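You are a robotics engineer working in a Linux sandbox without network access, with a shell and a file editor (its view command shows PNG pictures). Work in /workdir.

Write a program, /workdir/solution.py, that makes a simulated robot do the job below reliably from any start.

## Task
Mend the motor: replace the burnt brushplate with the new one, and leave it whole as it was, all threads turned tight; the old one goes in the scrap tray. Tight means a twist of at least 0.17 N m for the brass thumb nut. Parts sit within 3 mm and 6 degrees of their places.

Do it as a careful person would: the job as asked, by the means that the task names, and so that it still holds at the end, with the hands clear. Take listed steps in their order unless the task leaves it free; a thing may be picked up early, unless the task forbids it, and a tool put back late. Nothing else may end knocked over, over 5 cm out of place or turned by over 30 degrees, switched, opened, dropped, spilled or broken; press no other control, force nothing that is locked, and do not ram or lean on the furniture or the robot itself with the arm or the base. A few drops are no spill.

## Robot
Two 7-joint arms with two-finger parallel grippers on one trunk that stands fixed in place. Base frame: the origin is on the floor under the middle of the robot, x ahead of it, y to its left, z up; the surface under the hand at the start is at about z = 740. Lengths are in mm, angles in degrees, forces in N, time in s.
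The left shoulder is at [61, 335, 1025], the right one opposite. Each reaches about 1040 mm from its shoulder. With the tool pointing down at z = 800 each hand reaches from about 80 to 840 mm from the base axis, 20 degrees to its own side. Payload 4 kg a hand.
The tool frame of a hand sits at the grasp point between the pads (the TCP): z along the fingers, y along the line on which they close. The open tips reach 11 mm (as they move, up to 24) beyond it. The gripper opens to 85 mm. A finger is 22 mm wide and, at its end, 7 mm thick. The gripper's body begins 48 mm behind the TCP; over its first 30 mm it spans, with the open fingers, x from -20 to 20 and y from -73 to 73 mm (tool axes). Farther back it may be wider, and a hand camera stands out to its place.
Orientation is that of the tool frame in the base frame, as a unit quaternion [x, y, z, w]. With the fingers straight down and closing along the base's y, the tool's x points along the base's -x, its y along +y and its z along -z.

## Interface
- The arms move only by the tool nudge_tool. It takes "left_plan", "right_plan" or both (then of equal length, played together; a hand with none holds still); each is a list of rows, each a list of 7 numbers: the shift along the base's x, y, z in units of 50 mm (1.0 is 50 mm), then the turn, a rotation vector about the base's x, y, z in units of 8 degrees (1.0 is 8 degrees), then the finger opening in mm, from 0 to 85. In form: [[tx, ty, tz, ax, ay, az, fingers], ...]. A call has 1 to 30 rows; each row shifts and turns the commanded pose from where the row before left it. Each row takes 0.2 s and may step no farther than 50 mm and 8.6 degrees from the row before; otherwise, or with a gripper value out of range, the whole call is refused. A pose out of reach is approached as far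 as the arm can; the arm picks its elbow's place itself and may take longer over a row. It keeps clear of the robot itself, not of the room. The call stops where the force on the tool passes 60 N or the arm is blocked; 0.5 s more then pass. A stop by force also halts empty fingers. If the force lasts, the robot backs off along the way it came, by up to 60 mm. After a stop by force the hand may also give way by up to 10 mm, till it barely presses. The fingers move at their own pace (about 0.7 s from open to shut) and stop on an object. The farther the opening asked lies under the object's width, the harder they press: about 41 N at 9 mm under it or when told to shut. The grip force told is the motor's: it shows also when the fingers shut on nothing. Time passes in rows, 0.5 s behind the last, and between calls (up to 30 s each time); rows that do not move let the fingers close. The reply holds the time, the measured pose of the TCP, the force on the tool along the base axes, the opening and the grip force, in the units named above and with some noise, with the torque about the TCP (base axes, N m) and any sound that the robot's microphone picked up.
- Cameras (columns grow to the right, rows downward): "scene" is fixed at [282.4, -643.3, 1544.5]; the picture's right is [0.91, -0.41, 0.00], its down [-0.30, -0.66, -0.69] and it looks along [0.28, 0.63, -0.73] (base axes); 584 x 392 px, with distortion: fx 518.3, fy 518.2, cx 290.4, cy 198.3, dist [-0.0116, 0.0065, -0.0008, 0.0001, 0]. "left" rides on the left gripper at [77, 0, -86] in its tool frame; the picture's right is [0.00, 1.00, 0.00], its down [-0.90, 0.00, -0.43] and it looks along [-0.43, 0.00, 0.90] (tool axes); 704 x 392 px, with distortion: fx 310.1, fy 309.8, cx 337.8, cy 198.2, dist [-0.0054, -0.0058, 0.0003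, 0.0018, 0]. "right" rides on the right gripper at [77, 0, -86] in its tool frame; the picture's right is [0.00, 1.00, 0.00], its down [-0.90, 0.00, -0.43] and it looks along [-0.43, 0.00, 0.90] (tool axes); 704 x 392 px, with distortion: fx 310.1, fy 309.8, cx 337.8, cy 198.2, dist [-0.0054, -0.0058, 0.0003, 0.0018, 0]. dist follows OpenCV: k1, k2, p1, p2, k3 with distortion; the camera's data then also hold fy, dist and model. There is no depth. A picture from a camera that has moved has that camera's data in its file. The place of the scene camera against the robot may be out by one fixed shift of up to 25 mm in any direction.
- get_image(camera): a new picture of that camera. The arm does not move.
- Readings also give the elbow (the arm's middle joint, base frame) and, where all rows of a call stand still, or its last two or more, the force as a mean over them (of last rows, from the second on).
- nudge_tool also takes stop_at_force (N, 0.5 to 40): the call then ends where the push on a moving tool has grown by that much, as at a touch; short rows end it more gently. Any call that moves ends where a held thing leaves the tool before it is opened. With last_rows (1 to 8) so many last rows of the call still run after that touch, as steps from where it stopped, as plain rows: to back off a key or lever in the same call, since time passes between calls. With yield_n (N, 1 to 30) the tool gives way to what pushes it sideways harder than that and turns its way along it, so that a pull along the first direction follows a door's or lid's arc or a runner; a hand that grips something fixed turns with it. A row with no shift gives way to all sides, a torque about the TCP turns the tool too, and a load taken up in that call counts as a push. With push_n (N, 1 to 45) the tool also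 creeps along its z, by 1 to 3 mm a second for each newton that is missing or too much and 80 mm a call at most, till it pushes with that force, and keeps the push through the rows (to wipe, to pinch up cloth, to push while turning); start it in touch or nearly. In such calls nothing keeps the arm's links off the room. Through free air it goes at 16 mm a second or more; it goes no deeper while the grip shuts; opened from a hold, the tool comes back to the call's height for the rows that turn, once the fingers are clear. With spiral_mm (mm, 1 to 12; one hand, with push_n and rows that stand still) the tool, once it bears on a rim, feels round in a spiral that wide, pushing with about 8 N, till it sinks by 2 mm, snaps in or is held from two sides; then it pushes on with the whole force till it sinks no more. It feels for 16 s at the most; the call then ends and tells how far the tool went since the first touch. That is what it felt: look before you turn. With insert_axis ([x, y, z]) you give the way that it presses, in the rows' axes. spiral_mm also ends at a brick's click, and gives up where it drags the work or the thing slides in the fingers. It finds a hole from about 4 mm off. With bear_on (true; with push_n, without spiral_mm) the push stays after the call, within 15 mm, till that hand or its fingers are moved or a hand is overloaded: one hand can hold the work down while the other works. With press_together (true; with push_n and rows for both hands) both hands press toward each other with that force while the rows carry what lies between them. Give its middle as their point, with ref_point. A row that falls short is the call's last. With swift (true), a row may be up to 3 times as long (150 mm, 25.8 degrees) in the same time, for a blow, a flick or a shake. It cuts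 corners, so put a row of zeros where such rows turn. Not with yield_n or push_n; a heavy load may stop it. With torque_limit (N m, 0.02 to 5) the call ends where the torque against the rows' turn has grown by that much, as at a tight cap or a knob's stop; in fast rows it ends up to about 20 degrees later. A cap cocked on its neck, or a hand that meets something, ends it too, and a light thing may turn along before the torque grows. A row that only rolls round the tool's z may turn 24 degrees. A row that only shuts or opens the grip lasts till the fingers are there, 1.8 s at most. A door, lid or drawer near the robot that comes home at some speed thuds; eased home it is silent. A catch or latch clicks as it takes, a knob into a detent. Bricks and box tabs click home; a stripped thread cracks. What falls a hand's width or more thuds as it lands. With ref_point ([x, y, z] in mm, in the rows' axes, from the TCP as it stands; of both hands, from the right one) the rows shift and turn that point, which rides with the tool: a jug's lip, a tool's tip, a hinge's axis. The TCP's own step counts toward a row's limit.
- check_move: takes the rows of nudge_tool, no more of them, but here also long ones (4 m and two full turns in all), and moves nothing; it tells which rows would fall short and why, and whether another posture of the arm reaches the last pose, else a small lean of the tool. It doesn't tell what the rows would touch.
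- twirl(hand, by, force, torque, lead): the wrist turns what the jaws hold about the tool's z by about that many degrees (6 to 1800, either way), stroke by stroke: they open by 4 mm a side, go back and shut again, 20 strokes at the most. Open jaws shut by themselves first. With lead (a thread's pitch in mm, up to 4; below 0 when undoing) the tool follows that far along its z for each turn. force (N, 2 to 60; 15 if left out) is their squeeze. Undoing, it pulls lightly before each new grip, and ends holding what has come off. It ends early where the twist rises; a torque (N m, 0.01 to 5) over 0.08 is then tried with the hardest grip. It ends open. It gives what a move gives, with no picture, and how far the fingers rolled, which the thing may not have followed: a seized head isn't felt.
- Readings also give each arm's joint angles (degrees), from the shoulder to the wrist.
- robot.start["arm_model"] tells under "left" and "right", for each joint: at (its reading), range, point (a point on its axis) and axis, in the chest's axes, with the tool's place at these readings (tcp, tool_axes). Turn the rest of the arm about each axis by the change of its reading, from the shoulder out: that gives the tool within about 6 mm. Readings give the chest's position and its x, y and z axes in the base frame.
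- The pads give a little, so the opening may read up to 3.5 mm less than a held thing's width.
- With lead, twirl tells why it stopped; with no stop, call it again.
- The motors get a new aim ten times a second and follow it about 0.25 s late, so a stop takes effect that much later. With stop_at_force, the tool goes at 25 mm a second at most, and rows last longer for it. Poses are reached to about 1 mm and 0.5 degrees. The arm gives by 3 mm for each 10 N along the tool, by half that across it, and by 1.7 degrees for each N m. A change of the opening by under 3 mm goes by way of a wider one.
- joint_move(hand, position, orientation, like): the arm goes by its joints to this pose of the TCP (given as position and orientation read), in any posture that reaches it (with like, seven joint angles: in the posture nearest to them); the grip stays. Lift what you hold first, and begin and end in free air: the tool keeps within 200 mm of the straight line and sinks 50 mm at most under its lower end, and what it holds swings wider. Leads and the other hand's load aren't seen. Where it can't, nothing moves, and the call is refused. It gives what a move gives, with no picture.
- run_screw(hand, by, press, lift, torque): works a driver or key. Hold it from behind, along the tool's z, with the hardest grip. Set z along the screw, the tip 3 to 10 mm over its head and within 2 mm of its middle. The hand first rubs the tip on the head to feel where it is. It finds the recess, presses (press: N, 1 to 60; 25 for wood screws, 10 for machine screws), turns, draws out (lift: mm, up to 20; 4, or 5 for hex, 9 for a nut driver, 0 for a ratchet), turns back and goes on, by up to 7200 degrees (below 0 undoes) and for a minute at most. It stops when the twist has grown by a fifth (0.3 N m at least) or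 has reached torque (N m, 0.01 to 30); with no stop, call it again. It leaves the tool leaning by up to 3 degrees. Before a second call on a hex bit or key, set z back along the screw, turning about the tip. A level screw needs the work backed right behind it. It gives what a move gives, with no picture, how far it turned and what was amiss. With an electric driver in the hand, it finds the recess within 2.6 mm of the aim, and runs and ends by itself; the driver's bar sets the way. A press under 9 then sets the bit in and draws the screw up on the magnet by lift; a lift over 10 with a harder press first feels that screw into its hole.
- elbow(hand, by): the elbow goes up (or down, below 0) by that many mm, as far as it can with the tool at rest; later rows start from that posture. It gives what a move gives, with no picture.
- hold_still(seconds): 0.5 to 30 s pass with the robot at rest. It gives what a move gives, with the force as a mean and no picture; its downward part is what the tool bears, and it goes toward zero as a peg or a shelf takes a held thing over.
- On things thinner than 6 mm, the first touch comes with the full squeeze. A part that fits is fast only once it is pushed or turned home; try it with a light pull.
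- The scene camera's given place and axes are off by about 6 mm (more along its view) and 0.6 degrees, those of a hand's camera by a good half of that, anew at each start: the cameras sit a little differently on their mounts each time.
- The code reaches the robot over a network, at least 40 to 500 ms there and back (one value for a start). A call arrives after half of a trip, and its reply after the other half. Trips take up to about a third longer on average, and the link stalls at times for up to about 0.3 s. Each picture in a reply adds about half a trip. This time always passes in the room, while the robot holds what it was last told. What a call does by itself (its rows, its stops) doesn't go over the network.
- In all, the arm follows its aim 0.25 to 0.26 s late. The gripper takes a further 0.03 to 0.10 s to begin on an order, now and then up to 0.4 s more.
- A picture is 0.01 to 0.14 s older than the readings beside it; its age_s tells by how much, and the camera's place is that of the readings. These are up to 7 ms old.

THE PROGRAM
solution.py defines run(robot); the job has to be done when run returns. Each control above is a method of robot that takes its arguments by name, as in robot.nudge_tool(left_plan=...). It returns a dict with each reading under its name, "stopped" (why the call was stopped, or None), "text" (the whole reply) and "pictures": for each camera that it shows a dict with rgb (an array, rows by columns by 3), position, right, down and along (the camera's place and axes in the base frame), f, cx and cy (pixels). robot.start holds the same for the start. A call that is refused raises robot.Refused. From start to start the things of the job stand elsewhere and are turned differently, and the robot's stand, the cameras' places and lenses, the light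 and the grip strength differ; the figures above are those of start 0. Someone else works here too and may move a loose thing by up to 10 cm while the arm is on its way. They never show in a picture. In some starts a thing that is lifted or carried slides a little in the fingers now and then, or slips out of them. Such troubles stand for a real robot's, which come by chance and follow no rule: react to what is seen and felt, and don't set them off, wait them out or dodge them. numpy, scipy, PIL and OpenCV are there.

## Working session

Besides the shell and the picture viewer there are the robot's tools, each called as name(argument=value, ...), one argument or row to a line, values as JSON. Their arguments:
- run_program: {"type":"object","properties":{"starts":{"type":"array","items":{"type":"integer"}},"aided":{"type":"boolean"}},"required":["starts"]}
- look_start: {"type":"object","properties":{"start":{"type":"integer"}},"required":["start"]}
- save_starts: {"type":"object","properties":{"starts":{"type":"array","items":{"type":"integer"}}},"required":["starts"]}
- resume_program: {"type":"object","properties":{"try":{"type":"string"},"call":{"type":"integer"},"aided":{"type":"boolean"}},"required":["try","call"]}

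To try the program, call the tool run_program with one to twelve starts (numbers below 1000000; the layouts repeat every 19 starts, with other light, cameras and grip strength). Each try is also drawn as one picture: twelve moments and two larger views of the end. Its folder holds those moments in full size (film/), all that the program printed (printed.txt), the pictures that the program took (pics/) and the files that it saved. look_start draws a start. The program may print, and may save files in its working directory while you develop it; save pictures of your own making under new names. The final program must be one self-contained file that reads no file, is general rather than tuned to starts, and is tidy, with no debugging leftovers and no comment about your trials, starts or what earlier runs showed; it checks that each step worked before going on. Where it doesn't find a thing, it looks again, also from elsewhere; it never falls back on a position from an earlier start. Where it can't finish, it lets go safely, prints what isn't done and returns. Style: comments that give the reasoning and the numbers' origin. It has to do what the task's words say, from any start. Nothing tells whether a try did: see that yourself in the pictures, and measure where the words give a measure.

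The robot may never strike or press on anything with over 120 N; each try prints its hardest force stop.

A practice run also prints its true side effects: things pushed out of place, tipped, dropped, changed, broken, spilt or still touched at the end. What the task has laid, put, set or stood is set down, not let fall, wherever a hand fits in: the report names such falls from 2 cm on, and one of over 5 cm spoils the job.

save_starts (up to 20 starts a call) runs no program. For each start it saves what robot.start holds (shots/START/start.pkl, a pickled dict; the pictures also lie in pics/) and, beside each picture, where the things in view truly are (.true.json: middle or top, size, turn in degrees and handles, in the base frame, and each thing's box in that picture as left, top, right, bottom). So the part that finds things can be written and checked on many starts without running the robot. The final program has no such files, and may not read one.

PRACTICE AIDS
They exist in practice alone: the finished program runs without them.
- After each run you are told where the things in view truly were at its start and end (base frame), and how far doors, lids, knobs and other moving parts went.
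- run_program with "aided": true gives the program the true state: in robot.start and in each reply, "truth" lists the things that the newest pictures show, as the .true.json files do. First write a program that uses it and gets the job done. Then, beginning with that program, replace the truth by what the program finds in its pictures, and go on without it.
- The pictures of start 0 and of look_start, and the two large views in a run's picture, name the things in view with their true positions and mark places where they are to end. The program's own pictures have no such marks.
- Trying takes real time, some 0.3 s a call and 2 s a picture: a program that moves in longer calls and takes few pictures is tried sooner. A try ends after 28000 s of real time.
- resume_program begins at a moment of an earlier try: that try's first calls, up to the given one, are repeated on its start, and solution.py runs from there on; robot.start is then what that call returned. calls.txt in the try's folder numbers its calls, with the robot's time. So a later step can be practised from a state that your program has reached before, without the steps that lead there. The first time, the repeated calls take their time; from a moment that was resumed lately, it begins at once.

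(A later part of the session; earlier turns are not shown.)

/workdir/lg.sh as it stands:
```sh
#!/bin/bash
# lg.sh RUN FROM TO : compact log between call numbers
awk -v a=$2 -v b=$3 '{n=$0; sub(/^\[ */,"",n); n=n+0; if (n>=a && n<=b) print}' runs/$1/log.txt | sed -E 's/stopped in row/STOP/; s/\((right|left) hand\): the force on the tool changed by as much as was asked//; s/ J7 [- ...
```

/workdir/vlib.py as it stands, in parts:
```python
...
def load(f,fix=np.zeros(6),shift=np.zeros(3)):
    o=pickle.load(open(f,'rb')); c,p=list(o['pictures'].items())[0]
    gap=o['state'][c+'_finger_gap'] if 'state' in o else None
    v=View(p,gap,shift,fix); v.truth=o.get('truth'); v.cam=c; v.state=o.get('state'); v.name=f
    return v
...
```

View /workdir/v/a.png

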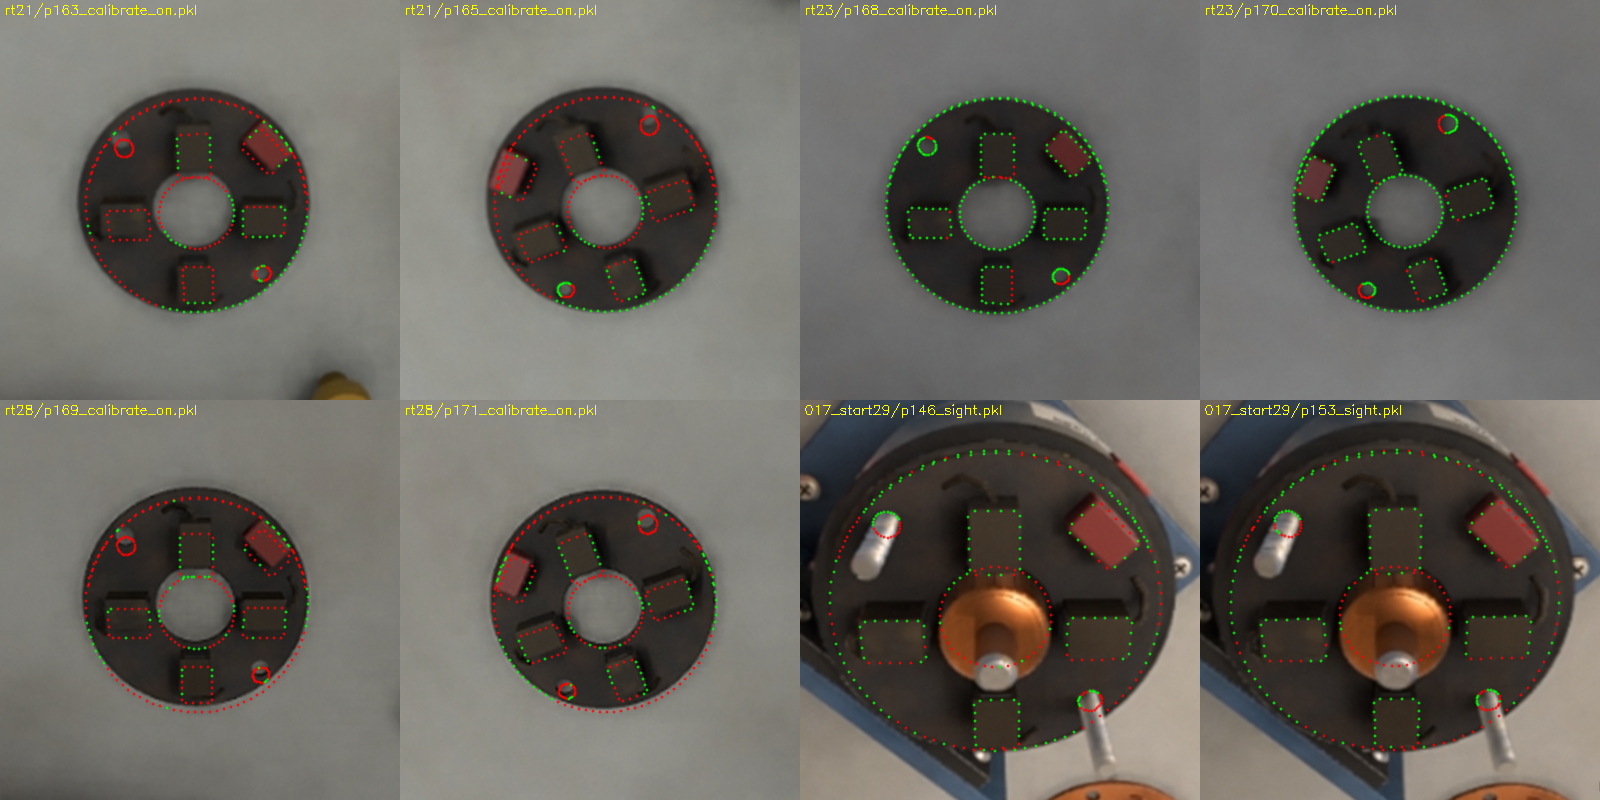

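```bash
cd /workdir && grep -n "TROUBLE\|< " runs/017_start22/log.txt | cut -c1-220 | tail -32; ./lg.sh 017_start22 290 316 "" 200; ls runs/017_start22/p3* runs/017_start22/p29*
```

```text
216:[145  361.3]    < confirm burnt brushplate: err [0.1 0.1 0.5] yaw 0.2 tilt 0.0 | true [585.0, -50.0, 822.0] -90.0 0
229:[154  376.8]   < check_tray (array([ 515.4, -310.5,  744. ]), [[513.0, -309.0, 744.0], None])
234:[156  379.4]    < measure_hold held [-0.  -0.  21.7] [-45.7  -0.    0.1] burnt brushplate: err [-0.6  0.1 -0.6] yaw 0.2 tilt 0.0 | true [519.0, -312.0, 896.0] -60.0 0
245:[164  392.6]   < confirm burnt brushplate: err [0.4 0.1 0.5] yaw 0.3 tilt 0.0 | true [517.0, -311.0, 751.0] -60.0 0
252:[167  398.4]    < confirm new brushplate: err [0.1 0.  0.5] yaw 0.6 tilt 0.0 | true [430.0, 82.0, 747.0] -2.0 0
266:[176  413.6]    < measure_hold held [-0.3 -0.1 23.2] [-135.5   -0.1   -0. ] new brushplate: err [ 0.4  0.4 -0.1] yaw 0.2 tilt 0.1 | true [585.0, -49.0, 892.0] -91.0 0
283:[188  435.9]    < confirm insulating disc: err [ 0.3 -0.3  0. ] yaw 0.8 tilt 0.0 | true [526.0, 171.0, 745.0] 0.0 0
297:[197  450.6]    < measure_hold held [ 0.3 -0.1 27.5] [-90.7  -0.2  -0.1] insulating disc: err [-0.   0.  -0.5] yaw 0.5 tilt 0.0 | true [586.0, -51.0, 890.0] -91.0 0
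314:[209  469.7]    < confirm cover: err [ 0.  -0.2  0.5] yaw -0.1 tilt 0.0 | true [355.0, -139.0, 759.0] 0.0 0
328:[218  484.4]    < measure_hold held [ 1.3 -0.1 48.4] [-90.8  -0.3  -0. ] cover: err [0.4 0.5 0.4] yaw -0.1 tilt 0.4 | true [586.0, -48.0, 880.0] -90.0 0
345:[230  503.2]    < confirm right nut: err [ 0.2 -0.2  0. ] yaw 0.0 tilt 0.0 | true [476.0, -139.0, 753.0] -79.0 0
359:[239  516.1]    < measure_hold held [-0.  -0.1 36.5] [59.2  0.3  0. ] right nut: err [-0.1 -0.4 -0.3] yaw 0.0 tilt 0.3 | true [586.0, -86.0, 887.0] -56.0 0
365:[243  522.1]    < measure_hold held [ 0.  -0.1 36.5] [59.2  0.3  0. ] right nut: err [-0.   0.  -0.3] yaw 0.0 tilt 0.2 | true [586.0, -88.0, 864.0] -56.0 0
401:[275  636.2]   < feel_height -0.4
427:[294  686.1]     TROUBLE the left nut is not seen where it should be
435:[298  691.6]   < hunt left nut: err [-5.7 -0.9  0.5] yaw 0.0 tilt 21.2 | true [504.0, -18.0, 753.0] -1.0 180
442:[301  695.9]    < confirm left nut: err [-1.8  0.5 -7.1] yaw 0.0 tilt 20.4 | true [504.0, -18.0, 753.0] -1.0 180
456:[310  710.5]     TROUBLE the left nut is not seen in the fingers
461:[311  712.6]   < free_spot [ 475.1 -139.9  740. ]
466:[313  714.8]     TROUBLE the left nut is not seen in the fingers
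471:[314  716.8]   < free_spot [ 475.1 -139.9  740. ]
476:[316  718.2]     TROUBLE the left nut is not seen in the fingers
481:[317  720.2]   < free_spot [ 475.1 -139.9  740. ]
486:[319  721.6]     TROUBLE the left nut is not seen in the fingers
491:[320  723.7]   < free_spot [ 475.1 -139.9  740. ]
496:[322  725.1]     TROUBLE the left nut is not seen in the fingers
501:[323  727.2]   < free_spot [ 475.1 -139.9  740. ]
506:[325  728.6]     TROUBLE the left nut is not seen in the fingers
511:[326  730.7]   < free_spot [ 475.1 -139.9  740. ]
516:[328  732.0]     TROUBLE the left nut is not seen in the fingers
521:[329  734.1]   < free_spot [ 475.1 -139.9  740. ]
526:[331  735.5]     TROUBLE the left nut is not seen in the fingers
[290 680.4] nudge r 4 [584.7 -88.4 895.6] d [-0.3 0. 0.1] [-80.2 -0.1 0.1] F [-0.2, 0.7, 0.7] gap 37.4 0.1
[290 680.4] > screw_on left nut
[290 680.4] > take left nut
[291 681.6] nudge r 2 [585.1 -89.4 911.1] d [ 0.2 -1. 1.1] [-80.2 -0.1 0.1] F [0.2, -1.2, -0.2] gap 37.4 0.1
[292 684.3] nudge r 9 [444.8 -59. 912.1] d [ 0.5 -0.6 2.1] [-17.1 -0.1 -0.2] F [0.9, -0.2, -0.5] gap 85.1 0.0
[293 686.1] nudge r 5 [445.9 -57.1 816.3] d [1.6 1.3 0.3] [-17.2 -0.2 -0.1] F [-0.5, 0.1, 0.3] gap 85.1 0.1
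[294 686.1] picture sight
[294 686.1] > confirm left nut
[294 686.1] TROUBLE the left nut is not seen where it should be
[294 686.1] > free_hand
[295 688.1] nudge r 3 [446. -57.2 816.5] d [1.4 1. 0.4] [-17.2 -0.2 -0.1] F [0.3, -0.6, -0.5] gap 85.1 0.1
[296 690.0] nudge r 5 [443.9 -57.3 910.8] d [-0.7 0.9 0.8] [-17.1 -0. 0. ] F [-0.2, 0.5, 0.7] gap 85.1 0.1
[296 690.0] > find_missing
[296 690.0] > hunt left nut
[297 691.6] nudge r 4 [418.4 -57.3 975.5] d [-0.9 1.1 0.5] [ 0.3 -0. 0. ] F [-0.3, 0.0, -0.4] gap 85.1 0.1
[298 691.6] picture lookouts
[298 691.6] < hunt left nut: err [-5.7 -0.9 0.5] yaw 0.0 tilt 21.2 | true [504.0, -18.0, 753.0] -1.0 180
[298 691.6] > screw_on left nut
[298 691.6] > take left nut
[299 694.1] nudge r 4 [503.3 -16.2 906.9] d [ 0.5 1.5 -3.1] [-17.1 -0.1 -0.2] F [0.0, 0.4, -0.3] gap 85.1 0.0
[300 695.9] nudge r 5 [500.8 -17.1 815. ] d [-2. 0.6 -2.3] [-17.1 -0.1 -0.2] F [-0.2, 0.0, -0.4] gap 85.1 0.0
[301 695.9] picture sight
[301 695.9] > confirm left nut
[301 695.9] < confirm left nut: err [-1.8 0.5 -7.1] yaw 0.0 tilt 20.4 | true [504.0, -18.0, 753.0] -1.0 180
[301 695.9] > grip left nut
[302 698.1] nudge r 4 [487. -13.4 784.3] d [-1.6 -0.7 -0.3] [-18.8 20. -0.4] F [-0.1, -0.7, 0.4] gap 38.1 0.0
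[303 699.3] nudge r 2 [486.9 -13.2 784.2] d [-1.5 -0.4 -0.4] [-18.8 19.9 -0.3] F [-0.2, -0.4, 0.5] gap 38.1 0.0
[304 701.1] nudge r 5 f6.0 [494.6 -15.7 767.2] d [-0.1 -0.9 -0.3] [-18.7 19.9 -0.5] F [-0.3, -1.0, 0.1] gap 38.1 0.1
[305 702.6] nudge r 1 [494.5 -15.6 767.6] d [-0.1 -0.2 0.3] [-18.8 19.9 -0.3] F [-1.2, 0.5, 0.0] gap 24.3 43.7
[306 703.8] nudge r 2 [494.5 -15.6 767.6] d [-0.1 -0.2 0.3] [-18.8 19.9 -0.3] F [0.4, -0.7, 0.9] gap 24.3 44.2
[306 703.8] > lift left nut
[307 705.8] nudge r 6 f20.0 [495.4 -15. 788.2] d [0.8 0.4 0.6] [-18.8 19.9 -0.3] F [-0.3, 0.6, -0.7] gap 24.3 44.0
[308 707.9] nudge r 6 [496.6 -15.2 912.3] d [1.6 0. 2.3] [-18.7 20.1 -0.1] F [0.4, -0.2, -0.9] gap 24.3 43.8
[308 707.9] > thread left nut
[309 710.5] nudge r 9 [585. -12.6 909.7] d [ 0. -0.7 -0.3] [25.8 0.2 -0.3] F [-0.2, -0.2, -0.6] gap 24.3 44.0
[309 710.5] > measure_hold left nut
[310 710.5] picture measure_hold
[310 710.5] TROUBLE the left nut is not seen in the fingers
[310 710.5] > free_hand
[311 712.6] nudge r 3 [585. -12.6 910. ] d [ 0. -0.7 0. ] [25.7 0.2 -0.2] F [1.1, 0.3, -1.2] gap 24.3 43.8
[311 712.6] > lift left nut
[311 712.6] > free_spot left nut
[311 712.6] < free_spot [ 475.1 -139.9 740. ]
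[311 712.6] > set_down left nut
[312 714.8] nudge r 5 [ 476.1 -142.6 907.8] d [ 1. -2.7 -2.2] [-4.1 0.1 0.1] F [0.1, 0.4, -1.0] gap 24.3 44.1
[312 714.8] > measure_hold left nut
[313 714.8] picture measure_hold
[313 714.8] TROUBLE the left nut is not seen in the fingers
[313 714.8] > free_hand
[314 716.8] nudge r 3 [ 476.3 -142.3 907.8] d [ 1.1 -2.2 -2.1] [-4.1 0.2 0.1] F [-0.1, 0.6, -0.6] gap 24.3 44.3
[314 716.8] > lift left nut
[314 716.8] > free_spot left nut
[314 716.8] < free_spot [ 475.1 -139.9 740. ]
[314 716.8] > set_down left nut
[315 718.2] nudge r 2 [ 475.4 -141.8 907.9] d [ 0.3 -1.9 -2.1] [-4.1 0.2 0.1] F [0.1, -0.7, 0.2] gap 24.3 43.5
[315 718.2] > measure_hold left nut
[316 718.2] picture measure_hold
[316 718.2] TROUBLE the left nut is not seen in the fingers
[316 718.2] > free_hand
runs/017_start22/p294_sight.pkl
runs/017_start22/p298_lookouts.pkl
runs/017_start22/p301_sight.pkl
runs/017_start22/p310_measure_hold.pkl
runs/017_start22/p313_measure_hold.pkl
runs/017_start22/p316_measure_hold.pkl
runs/017_start22/p319_measure_hold.pkl
runs/017_start22/p322_measure_hold.pkl
runs/017_start22/p325_measure_hold.pkl
runs/017_start22/p328_measure_hold.pkl
runs/017_start22/p331_measure_hold.pkl
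runs/017_start22/p346_yaw.pkl
```

```bash
cd /workdir && cat > t17.py <<'EOF'
import pickle,glob,sys
# history of the true poses of loose things
for d in sys.argv[1:]:
    last={}
    print(d)
    for f in sorted(glob.glob(f'runs/{d}/p*.pkl')):
        o=pickle.load(open(f,'rb'))
        print('  ',f.split('/')[-1][:-4],' | '.join(f"{t['name'].split()[-1 if 'nut' in t['name'] or 'disc' in t['name'] or 'cover' in t['name'] or 'tray' in t['name'] else 0]} {[int(x) for x in t['centre']]} {int(t['yaw'])} {t['tilt']}" for t in o['truth'] or [] if 'centre' in t and 'yaw' in t and 'loom' not in t['name'] and 'leaflet' not in t['name']))
EOF
python3 t17.py 017_start22 | cut -c1-250 | head -42
```

```text
017_start22
   p003_find_motor new [430, 82, 747] -2 0 | cover [585, -50, 831] -90 0 | nut [585, -12, 850] -90 0 | nut [585, -88, 850] -90 0 | tray [513, -309, 752] -74 0
   p005_measure_motor new [430, 82, 747] -2 0 | cover [585, -50, 831] -90 0 | nut [585, -12, 850] -90 0 | nut [585, -88, 850] -90 0 | tray [513, -309, 752] -74 0
   p007_measure_motor new [430, 82, 747] -2 0 | cover [585, -50, 831] -90 0 | nut [585, -12, 850] -90 0 | nut [585, -88, 850] -90 0 | tray [513, -309, 752] -74 0
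   p009_measure_motor new [430, 82, 747] -2 0 | cover [585, -50, 831] -90 0 | nut [585, -12, 850] -90 0 | nut [585, -88, 850] -90 0 | tray [513, -309, 752] -74 0
   p011_measure_motor new [430, 82, 747] -2 0 | cover [585, -50, 831] -90 0 | nut [585, -12, 850] -90 0 | nut [585, -88, 850] -90 0 | tray [513, -309, 752] -74 0
   p013_measure_motor new [430, 82, 747] -2 0 | cover [585, -50, 831] -90 0 | nut [585, -12, 850] -90 0 | nut [585, -88, 850] -90 0 | tray [513, -309, 752] -74 0
   p049_measure_hold new [430, 82, 747] -2 0 | cover [585, -50, 831] -90 0 | nut [585, -12, 850] -90 0 | nut [477, -139, 885] -79 0 | tray [513, -309, 752] -74 0
   p057_park new [430, 82, 747] -2 0 | cover [585, -50, 831] -90 0 | nut [585, -12, 850] -90 0 | nut [476, -139, 753] -79 0 | tray [513, -309, 752] -74 0
   p090_measure_hold new [430, 82, 747] -2 0 | cover [585, -50, 831] -90 0 | nut [441, -58, 889] -96 1 | nut [476, -139, 753] -79 0 | tray [513, -309, 752] -74 0
   p098_park new [430, 82, 747] -2 0 | cover [585, -50, 831] -90 0 | nut [444, -58, 753] -96 0 | nut [476, -139, 753] -79 0 | tray [513, -309, 752] -74 0
   p102_sight new [430, 82, 747] -2 0 | cover [585, -50, 831] -90 0 | nut [444, -58, 753] -96 0 | nut [476, -139, 753] -79 0 | tray [513, -309, 752] -74 0
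   p111_measure_hold new [430, 82, 747] -2 0 | cover [356, -140, 881] 0 0 | nut [444, -58, 753] -96 0 | nut [476, -139, 753] -79 0 | burnt [585, -50, 822] -90 0 | tray [513, -309, 752] -74 0
   p119_park new [430, 82, 747] -2 0 | cover [355, -139, 759] 0 0 | nut [444, -58, 753] -96 0 | nut [476, -139, 753] -79 0 | tray [513, -309, 752] -74 0
   p123_sight new [430, 82, 747] -2 0 | disc [585, -50, 835] -90 0 | cover [355, -139, 759] 0 0 | nut [444, -58, 753] -96 0 | nut [476, -139, 753] -79 0 | burnt [585, -50, 822] -90 0 | tray [513, -309, 752] -74 0
   p132_measure_hold new [430, 82, 747] -2 0 | disc [525, 171, 888] 0 0 | cover [355, -139, 759] 0 0 | nut [444, -58, 753] -96 0 | nut [476, -139, 753] -79 0 | burnt [585, -50, 822] -90 0
   p140_park new [430, 82, 747] -2 0 | disc [526, 171, 745] 0 0 | cover [355, -139, 759] 0 0 | nut [444, -58, 753] -96 0 | nut [476, -139, 753] -79 0
   p144_sight new [430, 82, 747] -2 0 | cover [355, -139, 759] 0 0 | nut [444, -58, 753] -96 0 | nut [476, -139, 753] -79 0 | burnt [585, -50, 822] -90 0 | tray [513, -309, 752] -74 0
   p145_sight new [430, 82, 747] -2 0 | cover [355, -139, 759] 0 0 | nut [444, -58, 753] -96 0 | nut [476, -139, 753] -79 0 | burnt [585, -50, 822] -90 0 | tray [513, -309, 752] -74 0
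   p154_check_tray new [430, 82, 747] -2 0 | disc [526, 171, 745] 0 0 | cover [355, -139, 759] 0 0 | nut [444, -58, 753] -96 0 | nut [476, -139, 753] -79 0 | burnt [530, -123, 926] -45 0 | tray [513, -309, 752] -74 0
   p156_measure_hold new [430, 82, 747] -2 0 | cover [355, -139, 759] 0 0 | nut [444, -58, 753] -96 0 | nut [476, -139, 753] -79 0 | burnt [519, -312, 896] -60 0 | tray [513, -309, 752] -74 0
   p164_scrap new [430, 82, 747] -2 0 | cover [355, -139, 759] 0 0 | nut [444, -58, 753] -96 0 | nut [476, -139, 753] -79 0 | burnt [517, -311, 751] -60 0 | tray [513, -309, 752] -74 0
   p167_sight new [430, 82, 747] -2 0 | disc [526, 171, 745] 0 0 | cover [355, -139, 759] 0 0 | nut [444, -58, 753] -96 0 | nut [476, -139, 753] -79 0 | tray [513, -309, 752] -74 0
   p176_measure_hold new [585, -49, 892] -91 0 | disc [526, 171, 745] 0 0 | cover [355, -139, 759] 0 0 | nut [444, -58, 753] -96 0 | nut [476, -139, 753] -79 0 | burnt [517, -311, 751] -60 0 | tray [513, -309, 752] -74 0
   p184_install new [585, -49, 822] -91 0 | disc [526, 171, 745] 0 0 | cover [355, -139, 759] 0 0 | nut [444, -58, 753] -96 0 | nut [476, -139, 753] -79 0 | burnt [517, -311, 751] -60 0 | tray [513, -309, 752] -74 0
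   p188_sight new [585, -49, 822] -91 0 | disc [526, 171, 745] 0 0 | cover [355, -139, 759] 0 0 | nut [444, -58, 753] -96 0 | nut [476, -139, 753] -79 0
   p197_measure_hold new [585, -49, 822] -91 0 | disc [586, -51, 890] -91 0 | cover [355, -139, 759] 0 0 | nut [444, -58, 753] -96 0 | nut [476, -139, 753] -79 0 | burnt [517, -311, 751] -60 0 | tray [513, -309, 752] -74 0
   p205_install new [585, -49, 822] -91 0 | disc [586, -50, 835] -91 0 | cover [355, -139, 759] 0 0 | nut [444, -58, 753] -96 0 | nut [476, -139, 753] -79 0 | burnt [517, -311, 751] -60 0 | tray [513, -309, 752] -74 0
   p209_sight new [585, -49, 822] -91 0 | cover [355, -139, 759] 0 0 | nut [444, -58, 753] -96 0 | nut [476, -139, 753] -79 0 | burnt [517, -311, 751] -60 0 | tray [513, -309, 752] -74 0
   p218_measure_hold new [585, -49, 822] -91 0 | disc [586, -50, 835] -91 0 | cover [586, -48, 880] -90 0 | nut [444, -58, 753] -96 0 | nut [476, -139, 753] -79 0 | burnt [517, -311, 751] -60 0 | tray [513, -309, 752] -74 0
   p226_install new [585, -49, 822] -91 0 | cover [585, -50, 831] -91 0 | nut [444, -58, 753] -96 0 | nut [476, -139, 753] -79 0 | burnt [517, -311, 751] -60 0 | tray [513, -309, 752] -74 0
   p230_sight new [585, -49, 822] -91 0 | cover [585, -50, 831] -91 0 | nut [444, -58, 753] -96 0 | nut [476, -139, 753] -79 0 | burnt [517, -311, 751] -60 0 | tray [513, -309, 752] -74 0
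   p239_measure_hold new [585, -49, 822] -91 0 | cover [585, -50, 831] -91 0 | nut [444, -58, 753] -96 0 | nut [586, -86, 887] -56 0 | burnt [517, -311, 751] -60 0 | tray [513, -309, 752] -74 0
   p243_measure_hold new [585, -49, 822] -91 0 | cover [585, -50, 831] -91 0 | nut [444, -58, 753] -96 0 | nut [586, -88, 864] -56 0 | burnt [517, -311, 751] -60 0 | tray [513, -309, 752] -74 0
   p294_sight new [585, -49, 822] -91 0 | cover [585, -50, 831] -91 0 | nut [504, -18, 753] -1 180 | nut [585, -88, 850] -93 0 | burnt [517, -311, 751] -60 0 | tray [513, -309, 752] -74 0
   p298_lookouts new [585, -49, 822] -91 0 | cover [585, -50, 831] -91 0 | nut [504, -18, 753] -1 180 | nut [585, -88, 850] -93 0 | burnt [517, -311, 751] -60 0 | tray [513, -309, 752] -74 0
   p301_sight new [585, -49, 822] -91 0 | cover [585, -50, 831] -91 0 | nut [504, -18, 753] -1 180 | nut [585, -88, 850] -93 0 | burnt [517, -311, 751] -60 0 | tray [513, -309, 752] -74 0
   p310_measure_hold new [585, -49, 822] -91 0 | cover [585, -50, 831] -91 0 | nut [589, -11, 893] 44 160 | nut [585, -88, 850] -93 0 | tray [513, -309, 752] -74 0
   p313_measure_hold new [585, -49, 822] -91 0 | cover [585, -50, 831] -91 0 | nut [480, -143, 891] 14 160 | nut [585, -88, 850] -93 0 | burnt [517, -311, 751] -60 0 | tray [513, -309, 752] -74 0
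   p316_measure_hold new [585, -49, 822] -91 0 | cover [585, -50, 831] -91 0 | nut [479, -142, 891] 14 160 | nut [585, -88, 850] -93 0 | burnt [517, -311, 751] -60 0 | tray [513, -309, 752] -74 0
   p319_measure_hold new [585, -49, 822] -91 0 | cover [585, -50, 831] -91 0 | nut [480, -141, 892] 14 160 | nut [585, -88, 850] -93 0 | burnt [517, -311, 751] -60 0 | tray [513, -309, 752] -74 0
   p322_measure_hold new [585, -49, 822] -91 0 | cover [585, -50, 831] -91 0 | nut [478, -140, 893] 14 160 | nut [585, -88, 850] -93 0 | burnt [517, -311, 751] -60 0 | tray [513, -309, 752] -74 0
```

```bash
cd /workdir && cat > t18.py <<'EOF'
import pickle,glob,sys,numpy as np
# things that changed place between pictures while not in the hand
for d in sorted(glob.glob(f'runs/{sys.argv[1]}_start*')):
    last=None; out=[]
    known=[]
    for f in sorted(glob.glob(f'{d}/p*.pkl')):
        o=pickle.load(open(f,'rb')); tag=f.split('/')[-1][:-4]
        for t in o['truth'] or []:
            if 'centre' not in t or 'yaw' not in t or 'loom' in t['name']: continue
            c=np.array(t['centre'])
            if c[2]>866 and 'leaflet' not in t['name']: continue
            same=[k for k in known if k[0]==t['name']]
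            if not any(np.linalg.norm(k[1]-c)<3 and abs(k[2]-t['tilt'])<3 for k in same):
                if same and not any(x in tag for x in ('park','scrap','install','measure_motor')): out.append(f"{tag}: {t['name']} {c} {t['yaw']} tilt {t['tilt']}  (before {same[-1][1]})")
                known.append((t['name'],c,t['tilt']))
    print(d,*[x for x in out if 'p003' not in x],sep='\n    ')
EOF
python3 t18.py 017
```

```text
runs/017_start20
    p244_measure_hold: brass thumb nut [584. -40. 863.] -56.0 tilt 0  (before [444. -30. 753.])
runs/017_start21
    p054_lookouts: brass thumb nut [541. 120. 753.] 33.0 tilt 0  (before [635.  12. 850.])
runs/017_start22
    p243_measure_hold: brass thumb nut [586. -88. 864.] -56.0 tilt 0  (before [444. -58. 753.])
    p294_sight: brass thumb nut [504. -18. 753.] -1.0 tilt 180  (before [586. -88. 864.])
runs/017_start23
runs/017_start24
runs/017_start25
    p302_lookouts: brass thumb nut [505.  31. 753.] -70.0 tilt 0  (before [446.  30. 753.])
runs/017_start26
runs/017_start27
runs/017_start28
runs/017_start29
    p004_find_motor: brass thumb nut [535.  62. 850.] -90.0 tilt 0  (before [535. 138. 850.])
    p203_measure_hold: new brushplate [535.  98. 860.] -90.0 tilt 0  (before [616. 258. 747.])
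runs/017_start30
runs/017_start31
    p245_measure_hold: brass thumb nut [584. -88. 863.] -59.0 tilt 0  (before [445. -59. 753.])
```

```bash
cd /workdir && for s in 20 21 22 23 24 25 26 27 28 29 30 31; do echo "== $s"; grep "< measure_hold\|< calib" runs/017_start$s/log.txt | sed -E 's/ +/ /g; s/< measure_hold//; s/\| true/|/' | cut -c1-170; done
```

```text
== 20
[ 50 144.6]  held [ 1.4 0.1 37.5] [70.9 -0.1 -0.2] right nut: err [-0.1 -0.2 0.3] yaw 0.0 tilt 0.1 | [475.0, 89.0, 886.0] -83.0 1
[ 91 272.2]  held [ 0.4 0.1 35.3] [76.8 -0.2 -0. ] left nut: err [-0.2 -0.3 0.1] yaw 0.0 tilt 0.3 | [444.0, -31.0, 884.0] -99.0 0
[112 303.8]  held [ 0.8 -0.1 48.3] [-90.8 -0.1 0.2] cover: err [-0.3 -0.5 0.4] yaw -0.2 tilt 0.5 | [355.0, 50.0, 881.0] 0.0 0
[133 334.7]  held [-0.3 0.1 27.5] [-90.6 0.1 -0.1] insulating disc: err [ 0.7 0.7 -0. ] yaw -0.2 tilt 0.3 | [404.0, -119.0, 886.0] 0.0 0
[157 368.2]  held [ 1.8 0.1 22.1] [-45.3 -0.1 -0.2] burnt brushplate: err [-1.1 -0.9 -0.3] yaw -0.7 tilt 0.2 | [561.0, -230.0, 894.0] -45.0 0
[177 399.9]  held [-0.1 0.1 21.6] [-45.6 0.1 0.1] new brushplate: err [-0.2 -0. 0.2] yaw -0.2 tilt 0.2 | [584.0, -2.0, 896.0] -91.0 0
[198 431.8]  held [-0.7 -0.1 26.7] [-90.8 -0.2 -0.2] insulating disc: err [ 0.2 0.6 -1. ] yaw 0.4 tilt 0.1 | [584.0, 0.0, 890.0] -91.0 0
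[219 464.4]  held [-1.2 -0.1 49.4] [-90.6 -0.2 -0.2] cover: err [ 0.3 0.1 -0.3] yaw -0.5 tilt 0.2 | [586.0, -1.0, 879.0] -90.0 0
[240 494.4]  held [-0.9 -0.3 38.4] [59.2 1. -0. ] right nut: err [ 1.4 0.6 -1.5] yaw 0.0 tilt 1.2 | [584.0, -37.0, 887.0] -56.0 1
[244 500.8]  held [-0.8 -0.3 38.4] [59.2 1. -0. ] right nut: err [ 0.9 0.7 -1.7] yaw 0.0 tilt 0.4 | [584.0, -40.0, 863.0] -56.0 0
[306 677.0]  held [-1.3 0.1 38.9] [60.2 0.1 -0.7] left nut: err [ 1.4 0.4 -1.8] yaw 0.0 tilt 0.6 | [584.0, 37.0, 887.0] -51.0 0
== 21
[ 86 275.8]  held [-0.8 -0.2 35.4] [-8. -0. 0.2] left nut: err [ 0.3 -0.4 -0.1] yaw 0.0 tilt 0.6 | [528.0, -38.0, 887.0] -5.0 1
[107 306.4]  held [ 1.7 -0.2 48.8] [89.6 0.2 0.2] cover: err [-0.1 0.1 0.6] yaw 0.4 tilt 0.4 | [443.0, 50.0, 880.0] -180.0 0
[128 337.1]  held [ 0. 0. 26.8] [89.6 -0.2 -0. ] insulating disc: err [-0.5 0. 0.1] yaw 0.0 tilt 0.3 | [466.0, 189.0, 888.0] 180.0 0
[150 368.2]  held [-0.4 -0. 20.6] [44.7 -0.2 0.2] burnt brushplate: err [-1.4 -0.1 -0. ] yaw -0.1 tilt 0.4 | [448.0, -99.0, 895.0] -135.0 0
== 22
[ 49 145.8]  held [ 0.3 0.1 37.3] [66.7 -0.3 0. ] right nut: err [-0.7 -0.3 0.9] yaw 0.0 tilt 0.5 | [477.0, -139.0, 885.0] -79.0 0
[ 90 275.0]  held [ 2.2 -0. 35.5] [72.9 -0.1 -0.1] left nut: err [ 0. -0.1 0.1] yaw 0.0 tilt 0.2 | [441.0, -58.0, 889.0] -96.0 1
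[111 309.0]  held [-0.2 -0.1 49.2] [-90.3 -0.2 0.2] cover: err [-0.2 -0.4 -0.1] yaw -0.0 tilt 0.2 | [356.0, -140.0, 881.0] 0.0 0
[132 342.7]  held [-0.7 0. 27.6] [-90.6 -0.2 0.2] insulating disc: err [0.3 0.5 0.7] yaw 0.2 tilt 0.4 | [525.0, 171.0, 888.0] 0.0 0
[156 379.4]  held [-0. -0. 21.7] [-45.7 -0. 0.1] burnt brushplate: err [-0.6 0.1 -0.6] yaw 0.2 tilt 0.0 | [519.0, -312.0, 896.0] -60.0 0
[176 413.6]  held [-0.3 -0.1 23.2] [-135.5 -0.1 -0. ] new brushplate: err [ 0.4 0.4 -0.1] yaw 0.2 tilt 0.1 | [585.0, -49.0, 892.0] -91.0 0
[197 450.6]  held [ 0.3 -0.1 27.5] [-90.7 -0.2 -0.1] insulating disc: err [-0. 0. -0.5] yaw 0.5 tilt 0.0 | [586.0, -51.0, 890.0] -91.0 0
[218 484.4]  held [ 1.3 -0.1 48.4] [-90.8 -0.3 -0. ] cover: err [0.4 0.5 0.4] yaw -0.1 tilt 0.4 | [586.0, -48.0, 880.0] -90.0 0
[239 516.1]  held [-0. -0.1 36.5] [59.2 0.3 0. ] right nut: err [-0.1 -0.4 -0.3] yaw 0.0 tilt 0.3 | [586.0, -86.0, 887.0] -56.0 0
[243 522.1]  held [ 0. -0.1 36.5] [59.2 0.3 0. ] right nut: err [-0. 0. -0.3] yaw 0.0 tilt 0.2 | [586.0, -88.0, 864.0] -56.0 0
== 23
[ 51 159.2]  held [ 0.2 0. 38.5] [-10.1 0.1 0.2] right nut: err [ 1.3 0.5 -1.8] yaw 0.0 tilt 0.1 | [523.0, 8.0, 886.0] -3.0 1
[ 90 276.9]  held [-0.9 0.1 36.7] [-3.8 -0.1 -0.2] left nut: err [-0.1 0.4 -0.4] yaw 0.0 tilt 0.3 | [494.0, 128.0, 888.0] -80.0 1
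[112 312.4]  held [ 0.4 0.1 49.1] [-90.6 0. -0.2] cover: err [0.1 0.2 0.3] yaw 0.4 tilt 0.0 | [453.0, 239.0, 880.0] 0.0 0
[133 343.9]  held [-0.8 0.2 26.3] [89.3 -0.1 -0.1] insulating disc: err [-0.6 0. -0.5] yaw 0.5 tilt 0.3 | [437.0, 51.0, 888.0] -180.0 0
[155 375.8]  held [ 0.2 0.2 21.4] [44.5 -0.2 -0.2] burnt brushplate: err [-0.8 -0.2 -0.7] yaw 0.2 tilt 0.4 | [505.0, -101.0, 899.0] -135.0 0
== 24
[ 49 151.4]  held [-0.8 -0.2 38.1] [64.9 0.5 -0.2] right nut: err [ 1.3 0.2 -1.5] yaw 0.0 tilt 0.9 | [523.0, -140.0, 885.0] -83.0 0
[ 90 287.7]  held [ 0.7 -0.1 35.7] [70.5 -0. 0. ] left nut: err [ 0.3 -0.4 0.4] yaw 0.0 tilt 0.3 | [523.0, 40.0, 888.0] -84.0 0
[111 322.1]  held [ 0.3 -0.2 49.4] [-90.6 -0.1 0.1] cover: err [-0.1 -0.4 -0.6] yaw 0.0 tilt 0.3 | [445.0, -52.0, 881.0] 0.0 0
[132 356.4]  held [-0.3 0. 26.2] [-90.5 -0. 0.2] insulating disc: err [-0.6 0.4 -0.2] yaw -0.2 tilt 0.3 | [485.0, -229.0, 888.0] 0.0 0
[156 393.3]  held [ 0.9 -0.1 21.5] [-45.4 -0. 0.1] burnt brushplate: err [-0.4 0.2 0.3] yaw 0.1 tilt 0.2 | [649.0, -318.0, 895.0] -60.0 0
[176 428.2]  held [ 1.7 -0. 21.8] [-45.2 -0.1 0. ] new brushplate: err [-0.7 1.1 0.5] yaw -0.3 tilt 0.1 | [635.0, -49.0, 894.0] -91.0 0
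[197 463.7]  held [ 0. -0.2 26.8] [-90.6 0.1 -0.1] insulating disc: err [-0.5 0. -1.4] yaw 0.5 tilt 0.3 | [636.0, -50.0, 887.0] -91.0 0
[218 498.5]  held [ 0.1 0.1 49.6] [-90.8 0.1 -0.1] cover: err [ 0.4 0.1 -0.4] yaw -0.5 tilt 0.5 | [635.0, -49.0, 881.0] -90.0 0
[239 531.7]  held [-0.4 -0.1 36.5] [59.3 -0.2 0. ] right nut: err [ 0.4 -0.4 -0.3] yaw 0.0 tilt 0.2 | [636.0, -89.0, 887.0] -63.0 0
[299 711.4]  held [ 0.6 -0.1 34.8] [60. 0. 0.2] left nut: err [ 0.2 -0.1 -0.6] yaw 0.0 tilt 0.4 | [634.0, -12.0, 890.0] -59.0 0
== 25
[ 49 144.6]  held [ 0.5 0.1 38.4] [71. 0.1 0.1] right nut: err [-0.1 0.3 0.8] yaw 0.0 tilt 0.2 | [473.0, -88.0, 884.0] -83.0 1
[ 90 271.2]  held [ 0.9 0.1 34.8] [76.7 -0. 0.2] left nut: err [-0.3 0.6 0.3] yaw 0.0 tilt 0.1 | [444.0, 29.0, 889.0] -99.0 0
[111 301.9]  held [ 0.2 0.2 49.1] [-90.9 0.2 0. ] cover: err [-0.2 -0.4 -0.2] yaw -0.1 tilt 0.2 | [355.0, -48.0, 879.0] 0.0 0
[132 332.0]  held [-0.9 0.2 26.1] [-91. 0. -0.2] insulating disc: err [-0.7 0.2 -0.9] yaw 0.2 tilt 0.3 | [388.0, 109.0, 890.0] 0.0 0
[156 364.4]  held [ 1.3 0.1 22.2] [-45.6 -0.1 0.3] burnt brushplate: err [-1. -0.5 0.1] yaw -0.2 tilt 0.5 | [552.0, -255.0, 900.0] -45.0 0
[176 393.7]  held [-1.1 0.1 21.9] [-45.6 -0.1 0.1] new brushplate: err [-0.4 0.2 -0.4] yaw 0.2 tilt 0.1 | [585.0, -2.0, 894.0] -91.0 0
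[197 424.8]  held [ 1.5 0. 27.2] [-90.7 -0.1 -0.2] insulating disc: err [0.6 0.6 0.1] yaw 0.4 tilt 0.3 | [586.0, 0.0, 886.0] -91.0 0
[218 455.3]  held [ 0.1 0.3 48.7] [-91. 0. -0.1] cover: err [ 0.6 -0.2 -0.1] yaw 0.6 tilt 0.3 | [584.0, 0.0, 881.0] -91.0 0
[239 484.4]  held [-1.1 0.1 35.7] [59.2 -0.1 0.5] right nut: err [-0.2 0.5 0.1] yaw 0.0 tilt 0.4 | [586.0, -37.0, 887.0] -52.0 0
[314 673.2]  held [-1.6 0.1 34.3] [30.4 -0.2 -0. ] left nut: err [-0.2 0.2 0.5] yaw 0.0 tilt 0.2 | [586.0, 40.0, 888.0] -44.0 0
== 26
[ 49 139.5]  held [ 0.7 -0.1 35.8] [66.9 0.1 0.1] right nut: err [ 0.4 0.5 -0.5] yaw 0.0 tilt 0.1 | [475.0, 40.0, 888.0] -79.0 0
[ 90 262.4]  held [-1. -0. 36.6] [73. 0. 0.3] left nut: err [-0.1 -0.9 -0.5] yaw 0.0 tilt 0.3 | [447.0, -79.0, 888.0] -97.0 0
[111 293.4]  held [ 0.5 -0. 49.4] [-90.7 -0.1 0.1] cover: err [-0.6 -0.2 -0.4] yaw 0.5 tilt 0.3 | [525.0, 150.0, 880.0] 0.0 0
[132 324.3]  held [-0.2 0.1 26.8] [-90.7 -0.2 -0. ] insulating disc: err [-0.3 0.6 -0.5] yaw 0.3 tilt 0.2 | [386.0, 1.0, 888.0] 0.0 0
[156 357.3]  held [ 0.6 0.1 20.6] [-45.5 -0.1 -0. ] burnt brushplate: err [-0.7 0.6 0.4] yaw -0.0 tilt 0.2 | [522.0, -299.0, 898.0] -60.0 0
[172 384.6] < calibrate_on ([-0.41, -1.0, 0.82, 0.11, 0.12, -0.07], 'new brushplate: err [-0.3 -0.4 0.4] yaw 0.1 tilt 0.0 | [683.0, 158.0, 747.0] -41.0 0')
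[185 408.0]  held [ 0.1 0.4 23.6] [-44.9 0.2 -0.1] new brushplate: err [-0.3 0.4 -1.4] yaw -0.0 tilt 0.3 | [344.0, -130.0, 894.0] -41.0 0
[207 442.3]  held [ 0.3 0.1 20.7] [-45.4 0.1 -0.2] new brushplate: err [-0.6 1. -0.1] yaw 0.0 tilt 0.3 | [587.0, -50.0, 898.0] -90.0 0
[228 474.4]  held [ 0.7 -0.1 27.1] [-90.4 -0.1 -0.2] insulating disc: err [-0.1 0.7 -0.8] yaw 1.1 tilt 0.2 | [585.0, -50.0, 889.0] -91.0 0
[249 506.7]  held [ 0.5 0.1 48.9] [-90.7 0. -0.2] cover: err [ 0.4 -0.1 -0.3] yaw 0.4 tilt 0.1 | [585.0, -49.0, 881.0] -90.0 0
[270 536.5]  held [ 1.4 -0. 36.6] [59.6 -0.2 0.1] right nut: err [-0.4 -0.2 -0.1] yaw 0.0 tilt 0.1 | [584.0, -89.0, 885.0] -58.0 0
[330 717.2]  held [-0.1 0. 36.1] [60. 0.1 -0.2] left nut: err [ 0.3 0.3 -0.7] yaw 0.0 tilt 0.3 | [585.0, -12.0, 886.0] -53.0 0
== 27
[ 49 151.8]  held [-1.1 -0.2 35.2] [63.2 0.1 0.1] right nut: err [ 0.1 -0.6 0.5] yaw 0.0 tilt 0.2 | [574.0, -139.0, 891.0] -77.0 1
[ 89 287.7]  held [-1.2 -0.2 36.4] [68.5 -0.1 0.2] left nut: err [0.4 0. 0.4] yaw 0.0 tilt 0.1 | [548.0, -60.0, 886.0] -86.0 0
[110 320.4]  held [-0. -0.2 47.8] [-90.4 -0.2 -0.2] cover: err [-0.3 -0.1 -0.3] yaw 0.1 tilt 0.1 | [456.0, -138.0, 882.0] 0.0 0
[131 352.6]  held [-0.4 -0. 27.2] [-90.5 -0.2 0.2] insulating disc: err [ 0.3 0.2 -0.4] yaw 0.0 tilt 0.2 | [545.0, -209.0, 889.0] 0.0 0
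[155 387.8]  held [ 0.7 -0.1 22.3] [-45.6 -0.2 0.1] burnt brushplate: err [-0.2 0.5 -0.3] yaw -0.0 tilt 0.2 | [666.0, -321.0, 897.0] -60.0 0
[175 421.9]  held [ 1.7 -0.2 21.2] [-135.7 0. -0.2] new brushplate: err [ 0.5 -0.1 -0.1] yaw -0.3 tilt 0.2 | [685.0, -48.0, 897.0] -90.0 0
[196 458.1]  held [-0.5 -0.2 26.2] [-90.6 -0.1 -0.2] insulating disc: err [-0.2 -0.4 0.2] yaw 0.6 tilt 0.3 | [684.0, -53.0, 887.0] -91.0 0
[217 491.7]  held [ 0.5 -0.1 48.7] [-90.7 -0.1 -0.2] cover: err [-0.1 -0.2 0.2] yaw -0.2 tilt 0.1 | [685.0, -48.0, 879.0] -90.0 0
[238 523.0]  held [ 0.3 -0.2 35.2] [59.3 0.1 0.1] right nut: err [ 0.5 0.3 -0.3] yaw 0.0 tilt 0.2 | [687.0, -91.0, 886.0] -59.0 0
[299 706.2]  held [-0.1 -0.2 35.5] [59.8 0.1 0.1] left nut: err [ 0.6 -0.5 -0.5] yaw 0.0 tilt 0.3 | [682.0, -15.0, 887.0] -63.0 0
== 28
[ 50 167.9]  held [-1.1 0.1 38.2] [-17.4 0.5 0.2] right nut: err [ 1.2 -1. -1. ] yaw 0.0 tilt 0.5 | [524.0, 90.0, 886.0] -62.0 0
[ 92 312.1]  held [-1.4 0. 38.2] [-12.3 0.7 0.3] left nut: err [ 1. -0.3 -1.3] yaw 0.0 tilt 0.6 | [494.0, -30.0, 887.0] -6.0 0
[113 346.7]  held [ 0.5 0. 49.4] [89.5 0.1 -0.2] cover: err [-0.1 -0.6 0.7] yaw 0.2 tilt 0.1 | [554.0, 211.0, 880.0] -180.0 0
[134 380.9]  held [ 0.6 0.1 26.9] [89.3 -0.1 -0.1] insulating disc: err [-0.1 0.3 -0.4] yaw 0.2 tilt 0.4 | [434.0, 50.0, 888.0] -180.0 0
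[156 415.6]  held [ 0. 0.1 21.5] [44.6 0.2 -0.1] burnt brushplate: err [-1.4 0.1 0. ] yaw -0.3 tilt 0.1 | [456.0, -140.0, 896.0] -135.0 0
== 29
[ 51 151.7]  held [-0.9 0.3 36.2] [-14.4 0.3 -0.2] right nut: err [ 0.4 0.6 -0.2] yaw 0.0 tilt 0.2 | [424.0, 189.0, 888.0] -69.0 1
[ 92 279.0]  held [ 0.3 0.2 35.8] [-6.9 -0.1 -0.2] left nut: err [ 0.1 -0. 0.1] yaw 0.0 tilt 0.1 | [423.0, 9.0, 889.0] -8.0 1
[113 310.3]  held [-0.6 -0. 49.5] [89.6 0.2 -0.1] cover: err [-0. -0.1 -0.4] yaw 0.1 tilt 0.3 | [346.0, 100.0, 881.0] -180.0 0
[134 341.8]  held [ 0.2 0.2 25.7] [89.5 0. -0.2] insulating disc: err [ 0.2 1.2 -0.1] yaw 1.5 tilt 0.2 | [474.0, 281.0, 890.0] 179.0 0
[179 417.6]  held [ 1. 0.1 21. ] [44.6 -0. -0.1] burnt brushplate: err [-1.3 0.4 0.1] yaw 0.1 tilt 0.2 | [589.0, -72.0, 895.0] -135.0 0
[199 452.1]  held [-0. 0. 20.5] [-135.5 0. 0. ] new brushplate: err [ 0.9 -0.2 0.4] yaw 0.3 tilt 0.1 | [534.0, 99.0, 897.0] -91.0 0
[203 457.7]  held [ 0. 0. 20.5] [-135.5 0. 0. ] new brushplate: err [ 0.4 0.5 -0.1] yaw -0.2 tilt 0.1 | [535.0, 98.0, 860.0] -90.0 0
[224 493.6]  held [-0.1 0.1 26.5] [89.8 -0. 0.1] insulating disc: err [ 0. -0.8 -0.4] yaw 1.6 tilt 0.4 | [534.0, 101.0, 889.0] -92.0 0
[245 526.0]  held [-0.8 0.1 49.8] [89.9 -0. 0.1] cover: err [-0.2 -0.5 0.4] yaw 0.4 tilt 0.3 | [534.0, 103.0, 878.0] -91.0 0
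[267 562.8]  held [-0.7 0.1 36.2] [59.7 -0.1 0.1] right nut: err [-0.2 0.6 -0.6] yaw 0.0 tilt 0.3 | [535.0, 61.0, 887.0] -143.0 0
[328 739.5]  held [-0.4 0.1 36.8] [ 0.3 -0.2 0.1] left nut: err [-0.2 0.7 -0. ] yaw 0.0 tilt 0.3 | [535.0, 138.0, 886.0] -75.0 0
== 30
[ 49 138.8]  held [-1.1 -0. 38.6] [73.6 0.7 -1. ] right nut: err [ 1. 0.1 -1.5] yaw 0.0 tilt 1.4 | [425.0, 90.0, 886.0] -95.0 1
[ 90 264.4]  held [-1.4 0. 36.2] [79.4 0.3 -0.7] left nut: err [ 1.2 0.2 -2.1] yaw 0.0 tilt 0.6 | [424.0, -90.0, 891.0] -95.0 0
[111 297.7]  held [-0.4 0.2 48.9] [-90.5 0.1 -0.1] cover: err [-0.5 -0.2 0.4] yaw 0.3 tilt 0.4 | [345.0, 1.0, 880.0] 0.0 0
[132 329.9]  held [-0.2 0.2 26.2] [-90.6 -0.1 -0.1] insulating disc: err [-0.8 -0.1 -0.2] yaw 0.1 tilt 0.4 | [416.0, -190.0, 887.0] 0.0 0
[156 364.5]  held [ 1.3 0.3 20.9] [-45.5 0. -0.1] burnt brushplate: err [-0.9 -0.2 0.1] yaw 0.8 tilt 0.3 | [620.0, -192.0, 897.0] -46.0 0
[172 392.6] < calibrate_on ([-1.97, 1.9, -5.68, 0.05, 0.03, -0.0], 'new brushplate: err [-0.3 0.6 0.4] yaw 0.2 tilt 0.0 | [509.0, 250.0, 747.0] 97.0 0')
[185 415.0]  held [-0.6 -0.2 23.3] [-134.7 -0.1 0.2] new brushplate: err [-0.1 0.2 -1.9] yaw -0.1 tilt 0.4 | [415.0, 201.0, 897.0] 52.0 0
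[207 452.9]  held [ 0.8 0.1 23.5] [-135.8 0. -0.2] new brushplate: err [ 0.7 -0.1 0.5] yaw 0.2 tilt 0.2 | [536.0, 1.0, 894.0] -90.0 0
[228 487.9]  held [-0.7 0.1 27.4] [-90.6 0. -0.1] insulating disc: err [-0.1 0.9 -0.2] yaw 1.0 tilt 0.4 | [535.0, -1.0, 889.0] -91.0 1
[249 521.4]  held [-0.1 0. 48.3] [-90.7 -0.2 0.2] cover: err [-0.2 -0.4 -0.8] yaw 0.7 tilt 0.5 | [535.0, 1.0, 882.0] -91.0 0
[270 552.8]  held [-1.1 0.1 36.1] [59.3 0.2 0.1] right nut: err [-0.4 -0. -0.3] yaw 0.0 tilt 0.2 | [536.0, -37.0, 889.0] -52.0 0
[330 725.0]  held [ 0.3 0.2 35.6] [60.4 -0.2 -0.1] left nut: err [-0.9 0. -0. ] yaw 0.0 tilt 0.4 | [534.0, 39.0, 887.0] -46.0 1
== 31
[ 51 135.8]  held [ 0.3 0. 35.9] [66.8 -0.1 -0.1] right nut: err [0.1 0.4 0.4] yaw 0.0 tilt 0.3 | [474.0, 39.0, 887.0] -81.0 0
[ 92 253.4]  held [ 0.6 0. 35.9] [73. -0.2 -0. ] left nut: err [-0.1 -0.2 -0.2] yaw 0.0 tilt 0.5 | [444.0, -59.0, 886.0] -97.0 1
[113 281.2]  held [ 0.2 0.1 49.2] [-90.6 0.2 0.1] cover: err [-0.2 0.3 -0.2] yaw -0.5 tilt 0.0 | [354.0, 21.0, 880.0] 0.0 0
[134 309.1]  held [ 0.1 0.2 27.2] [-90.4 0. 0.3] insulating disc: err [-0.8 0.3 -0.1] yaw -0.8 tilt 0.3 | [336.0, -119.0, 887.0] 0.0 0
[158 338.7]  held [ 0.9 0.1 22.6] [-45.2 0.3 0.1] burnt brushplate: err [-0.6 -0.1 0.4] yaw -0.3 tilt 0.1 | [499.0, -212.0, 896.0] -45.0 0
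[178 366.8]  held [ 1.7 -0. 20.5] [-45.4 0. 0.2] new brushplate: err [ 0. 0.3 -0.3] yaw -1.3 tilt 0.4 | [585.0, -49.0, 896.0] -90.0 0
[199 397.0]  held [ 0.2 -0. 25.9] [-90.6 0.3 0.1] insulating disc: err [ 0.2 0.4 -0.7] yaw 1.2 tilt 0.3 | [584.0, -49.0, 890.0] -92.0 0
[220 425.5]  held [-0.4 0.2 49.3] [-90.7 0.2 0.1] cover: err [ 0.1 -0. -0.4] yaw -0.8 tilt 0.2 | [585.0, -49.0, 881.0] -90.0 0
[241 451.9]  held [-1.4 0. 36.9] [59.5 0.3 -0.9] right nut: err [ 0.8 0.6 -1.5] yaw 0.0 tilt 0.9 | [584.0, -88.0, 889.0] -60.0 0
[245 457.1]  held [-1.4 0. 36.9] [59.5 0.3 -0.9] right nut: err [ 0.4 0.4 -1.5] yaw 0.0 tilt 0.4 | [584.0, -88.0, 863.0] -59.0 0
[307 625.5]  held [-1.1 0.1 37.5] [60.2 0.3 -1.1] left nut: err [ 0.8 0.5 -0.9] yaw 0.0 tilt 0.9 | [585.0, -11.0, 886.0] -53.0 0
```

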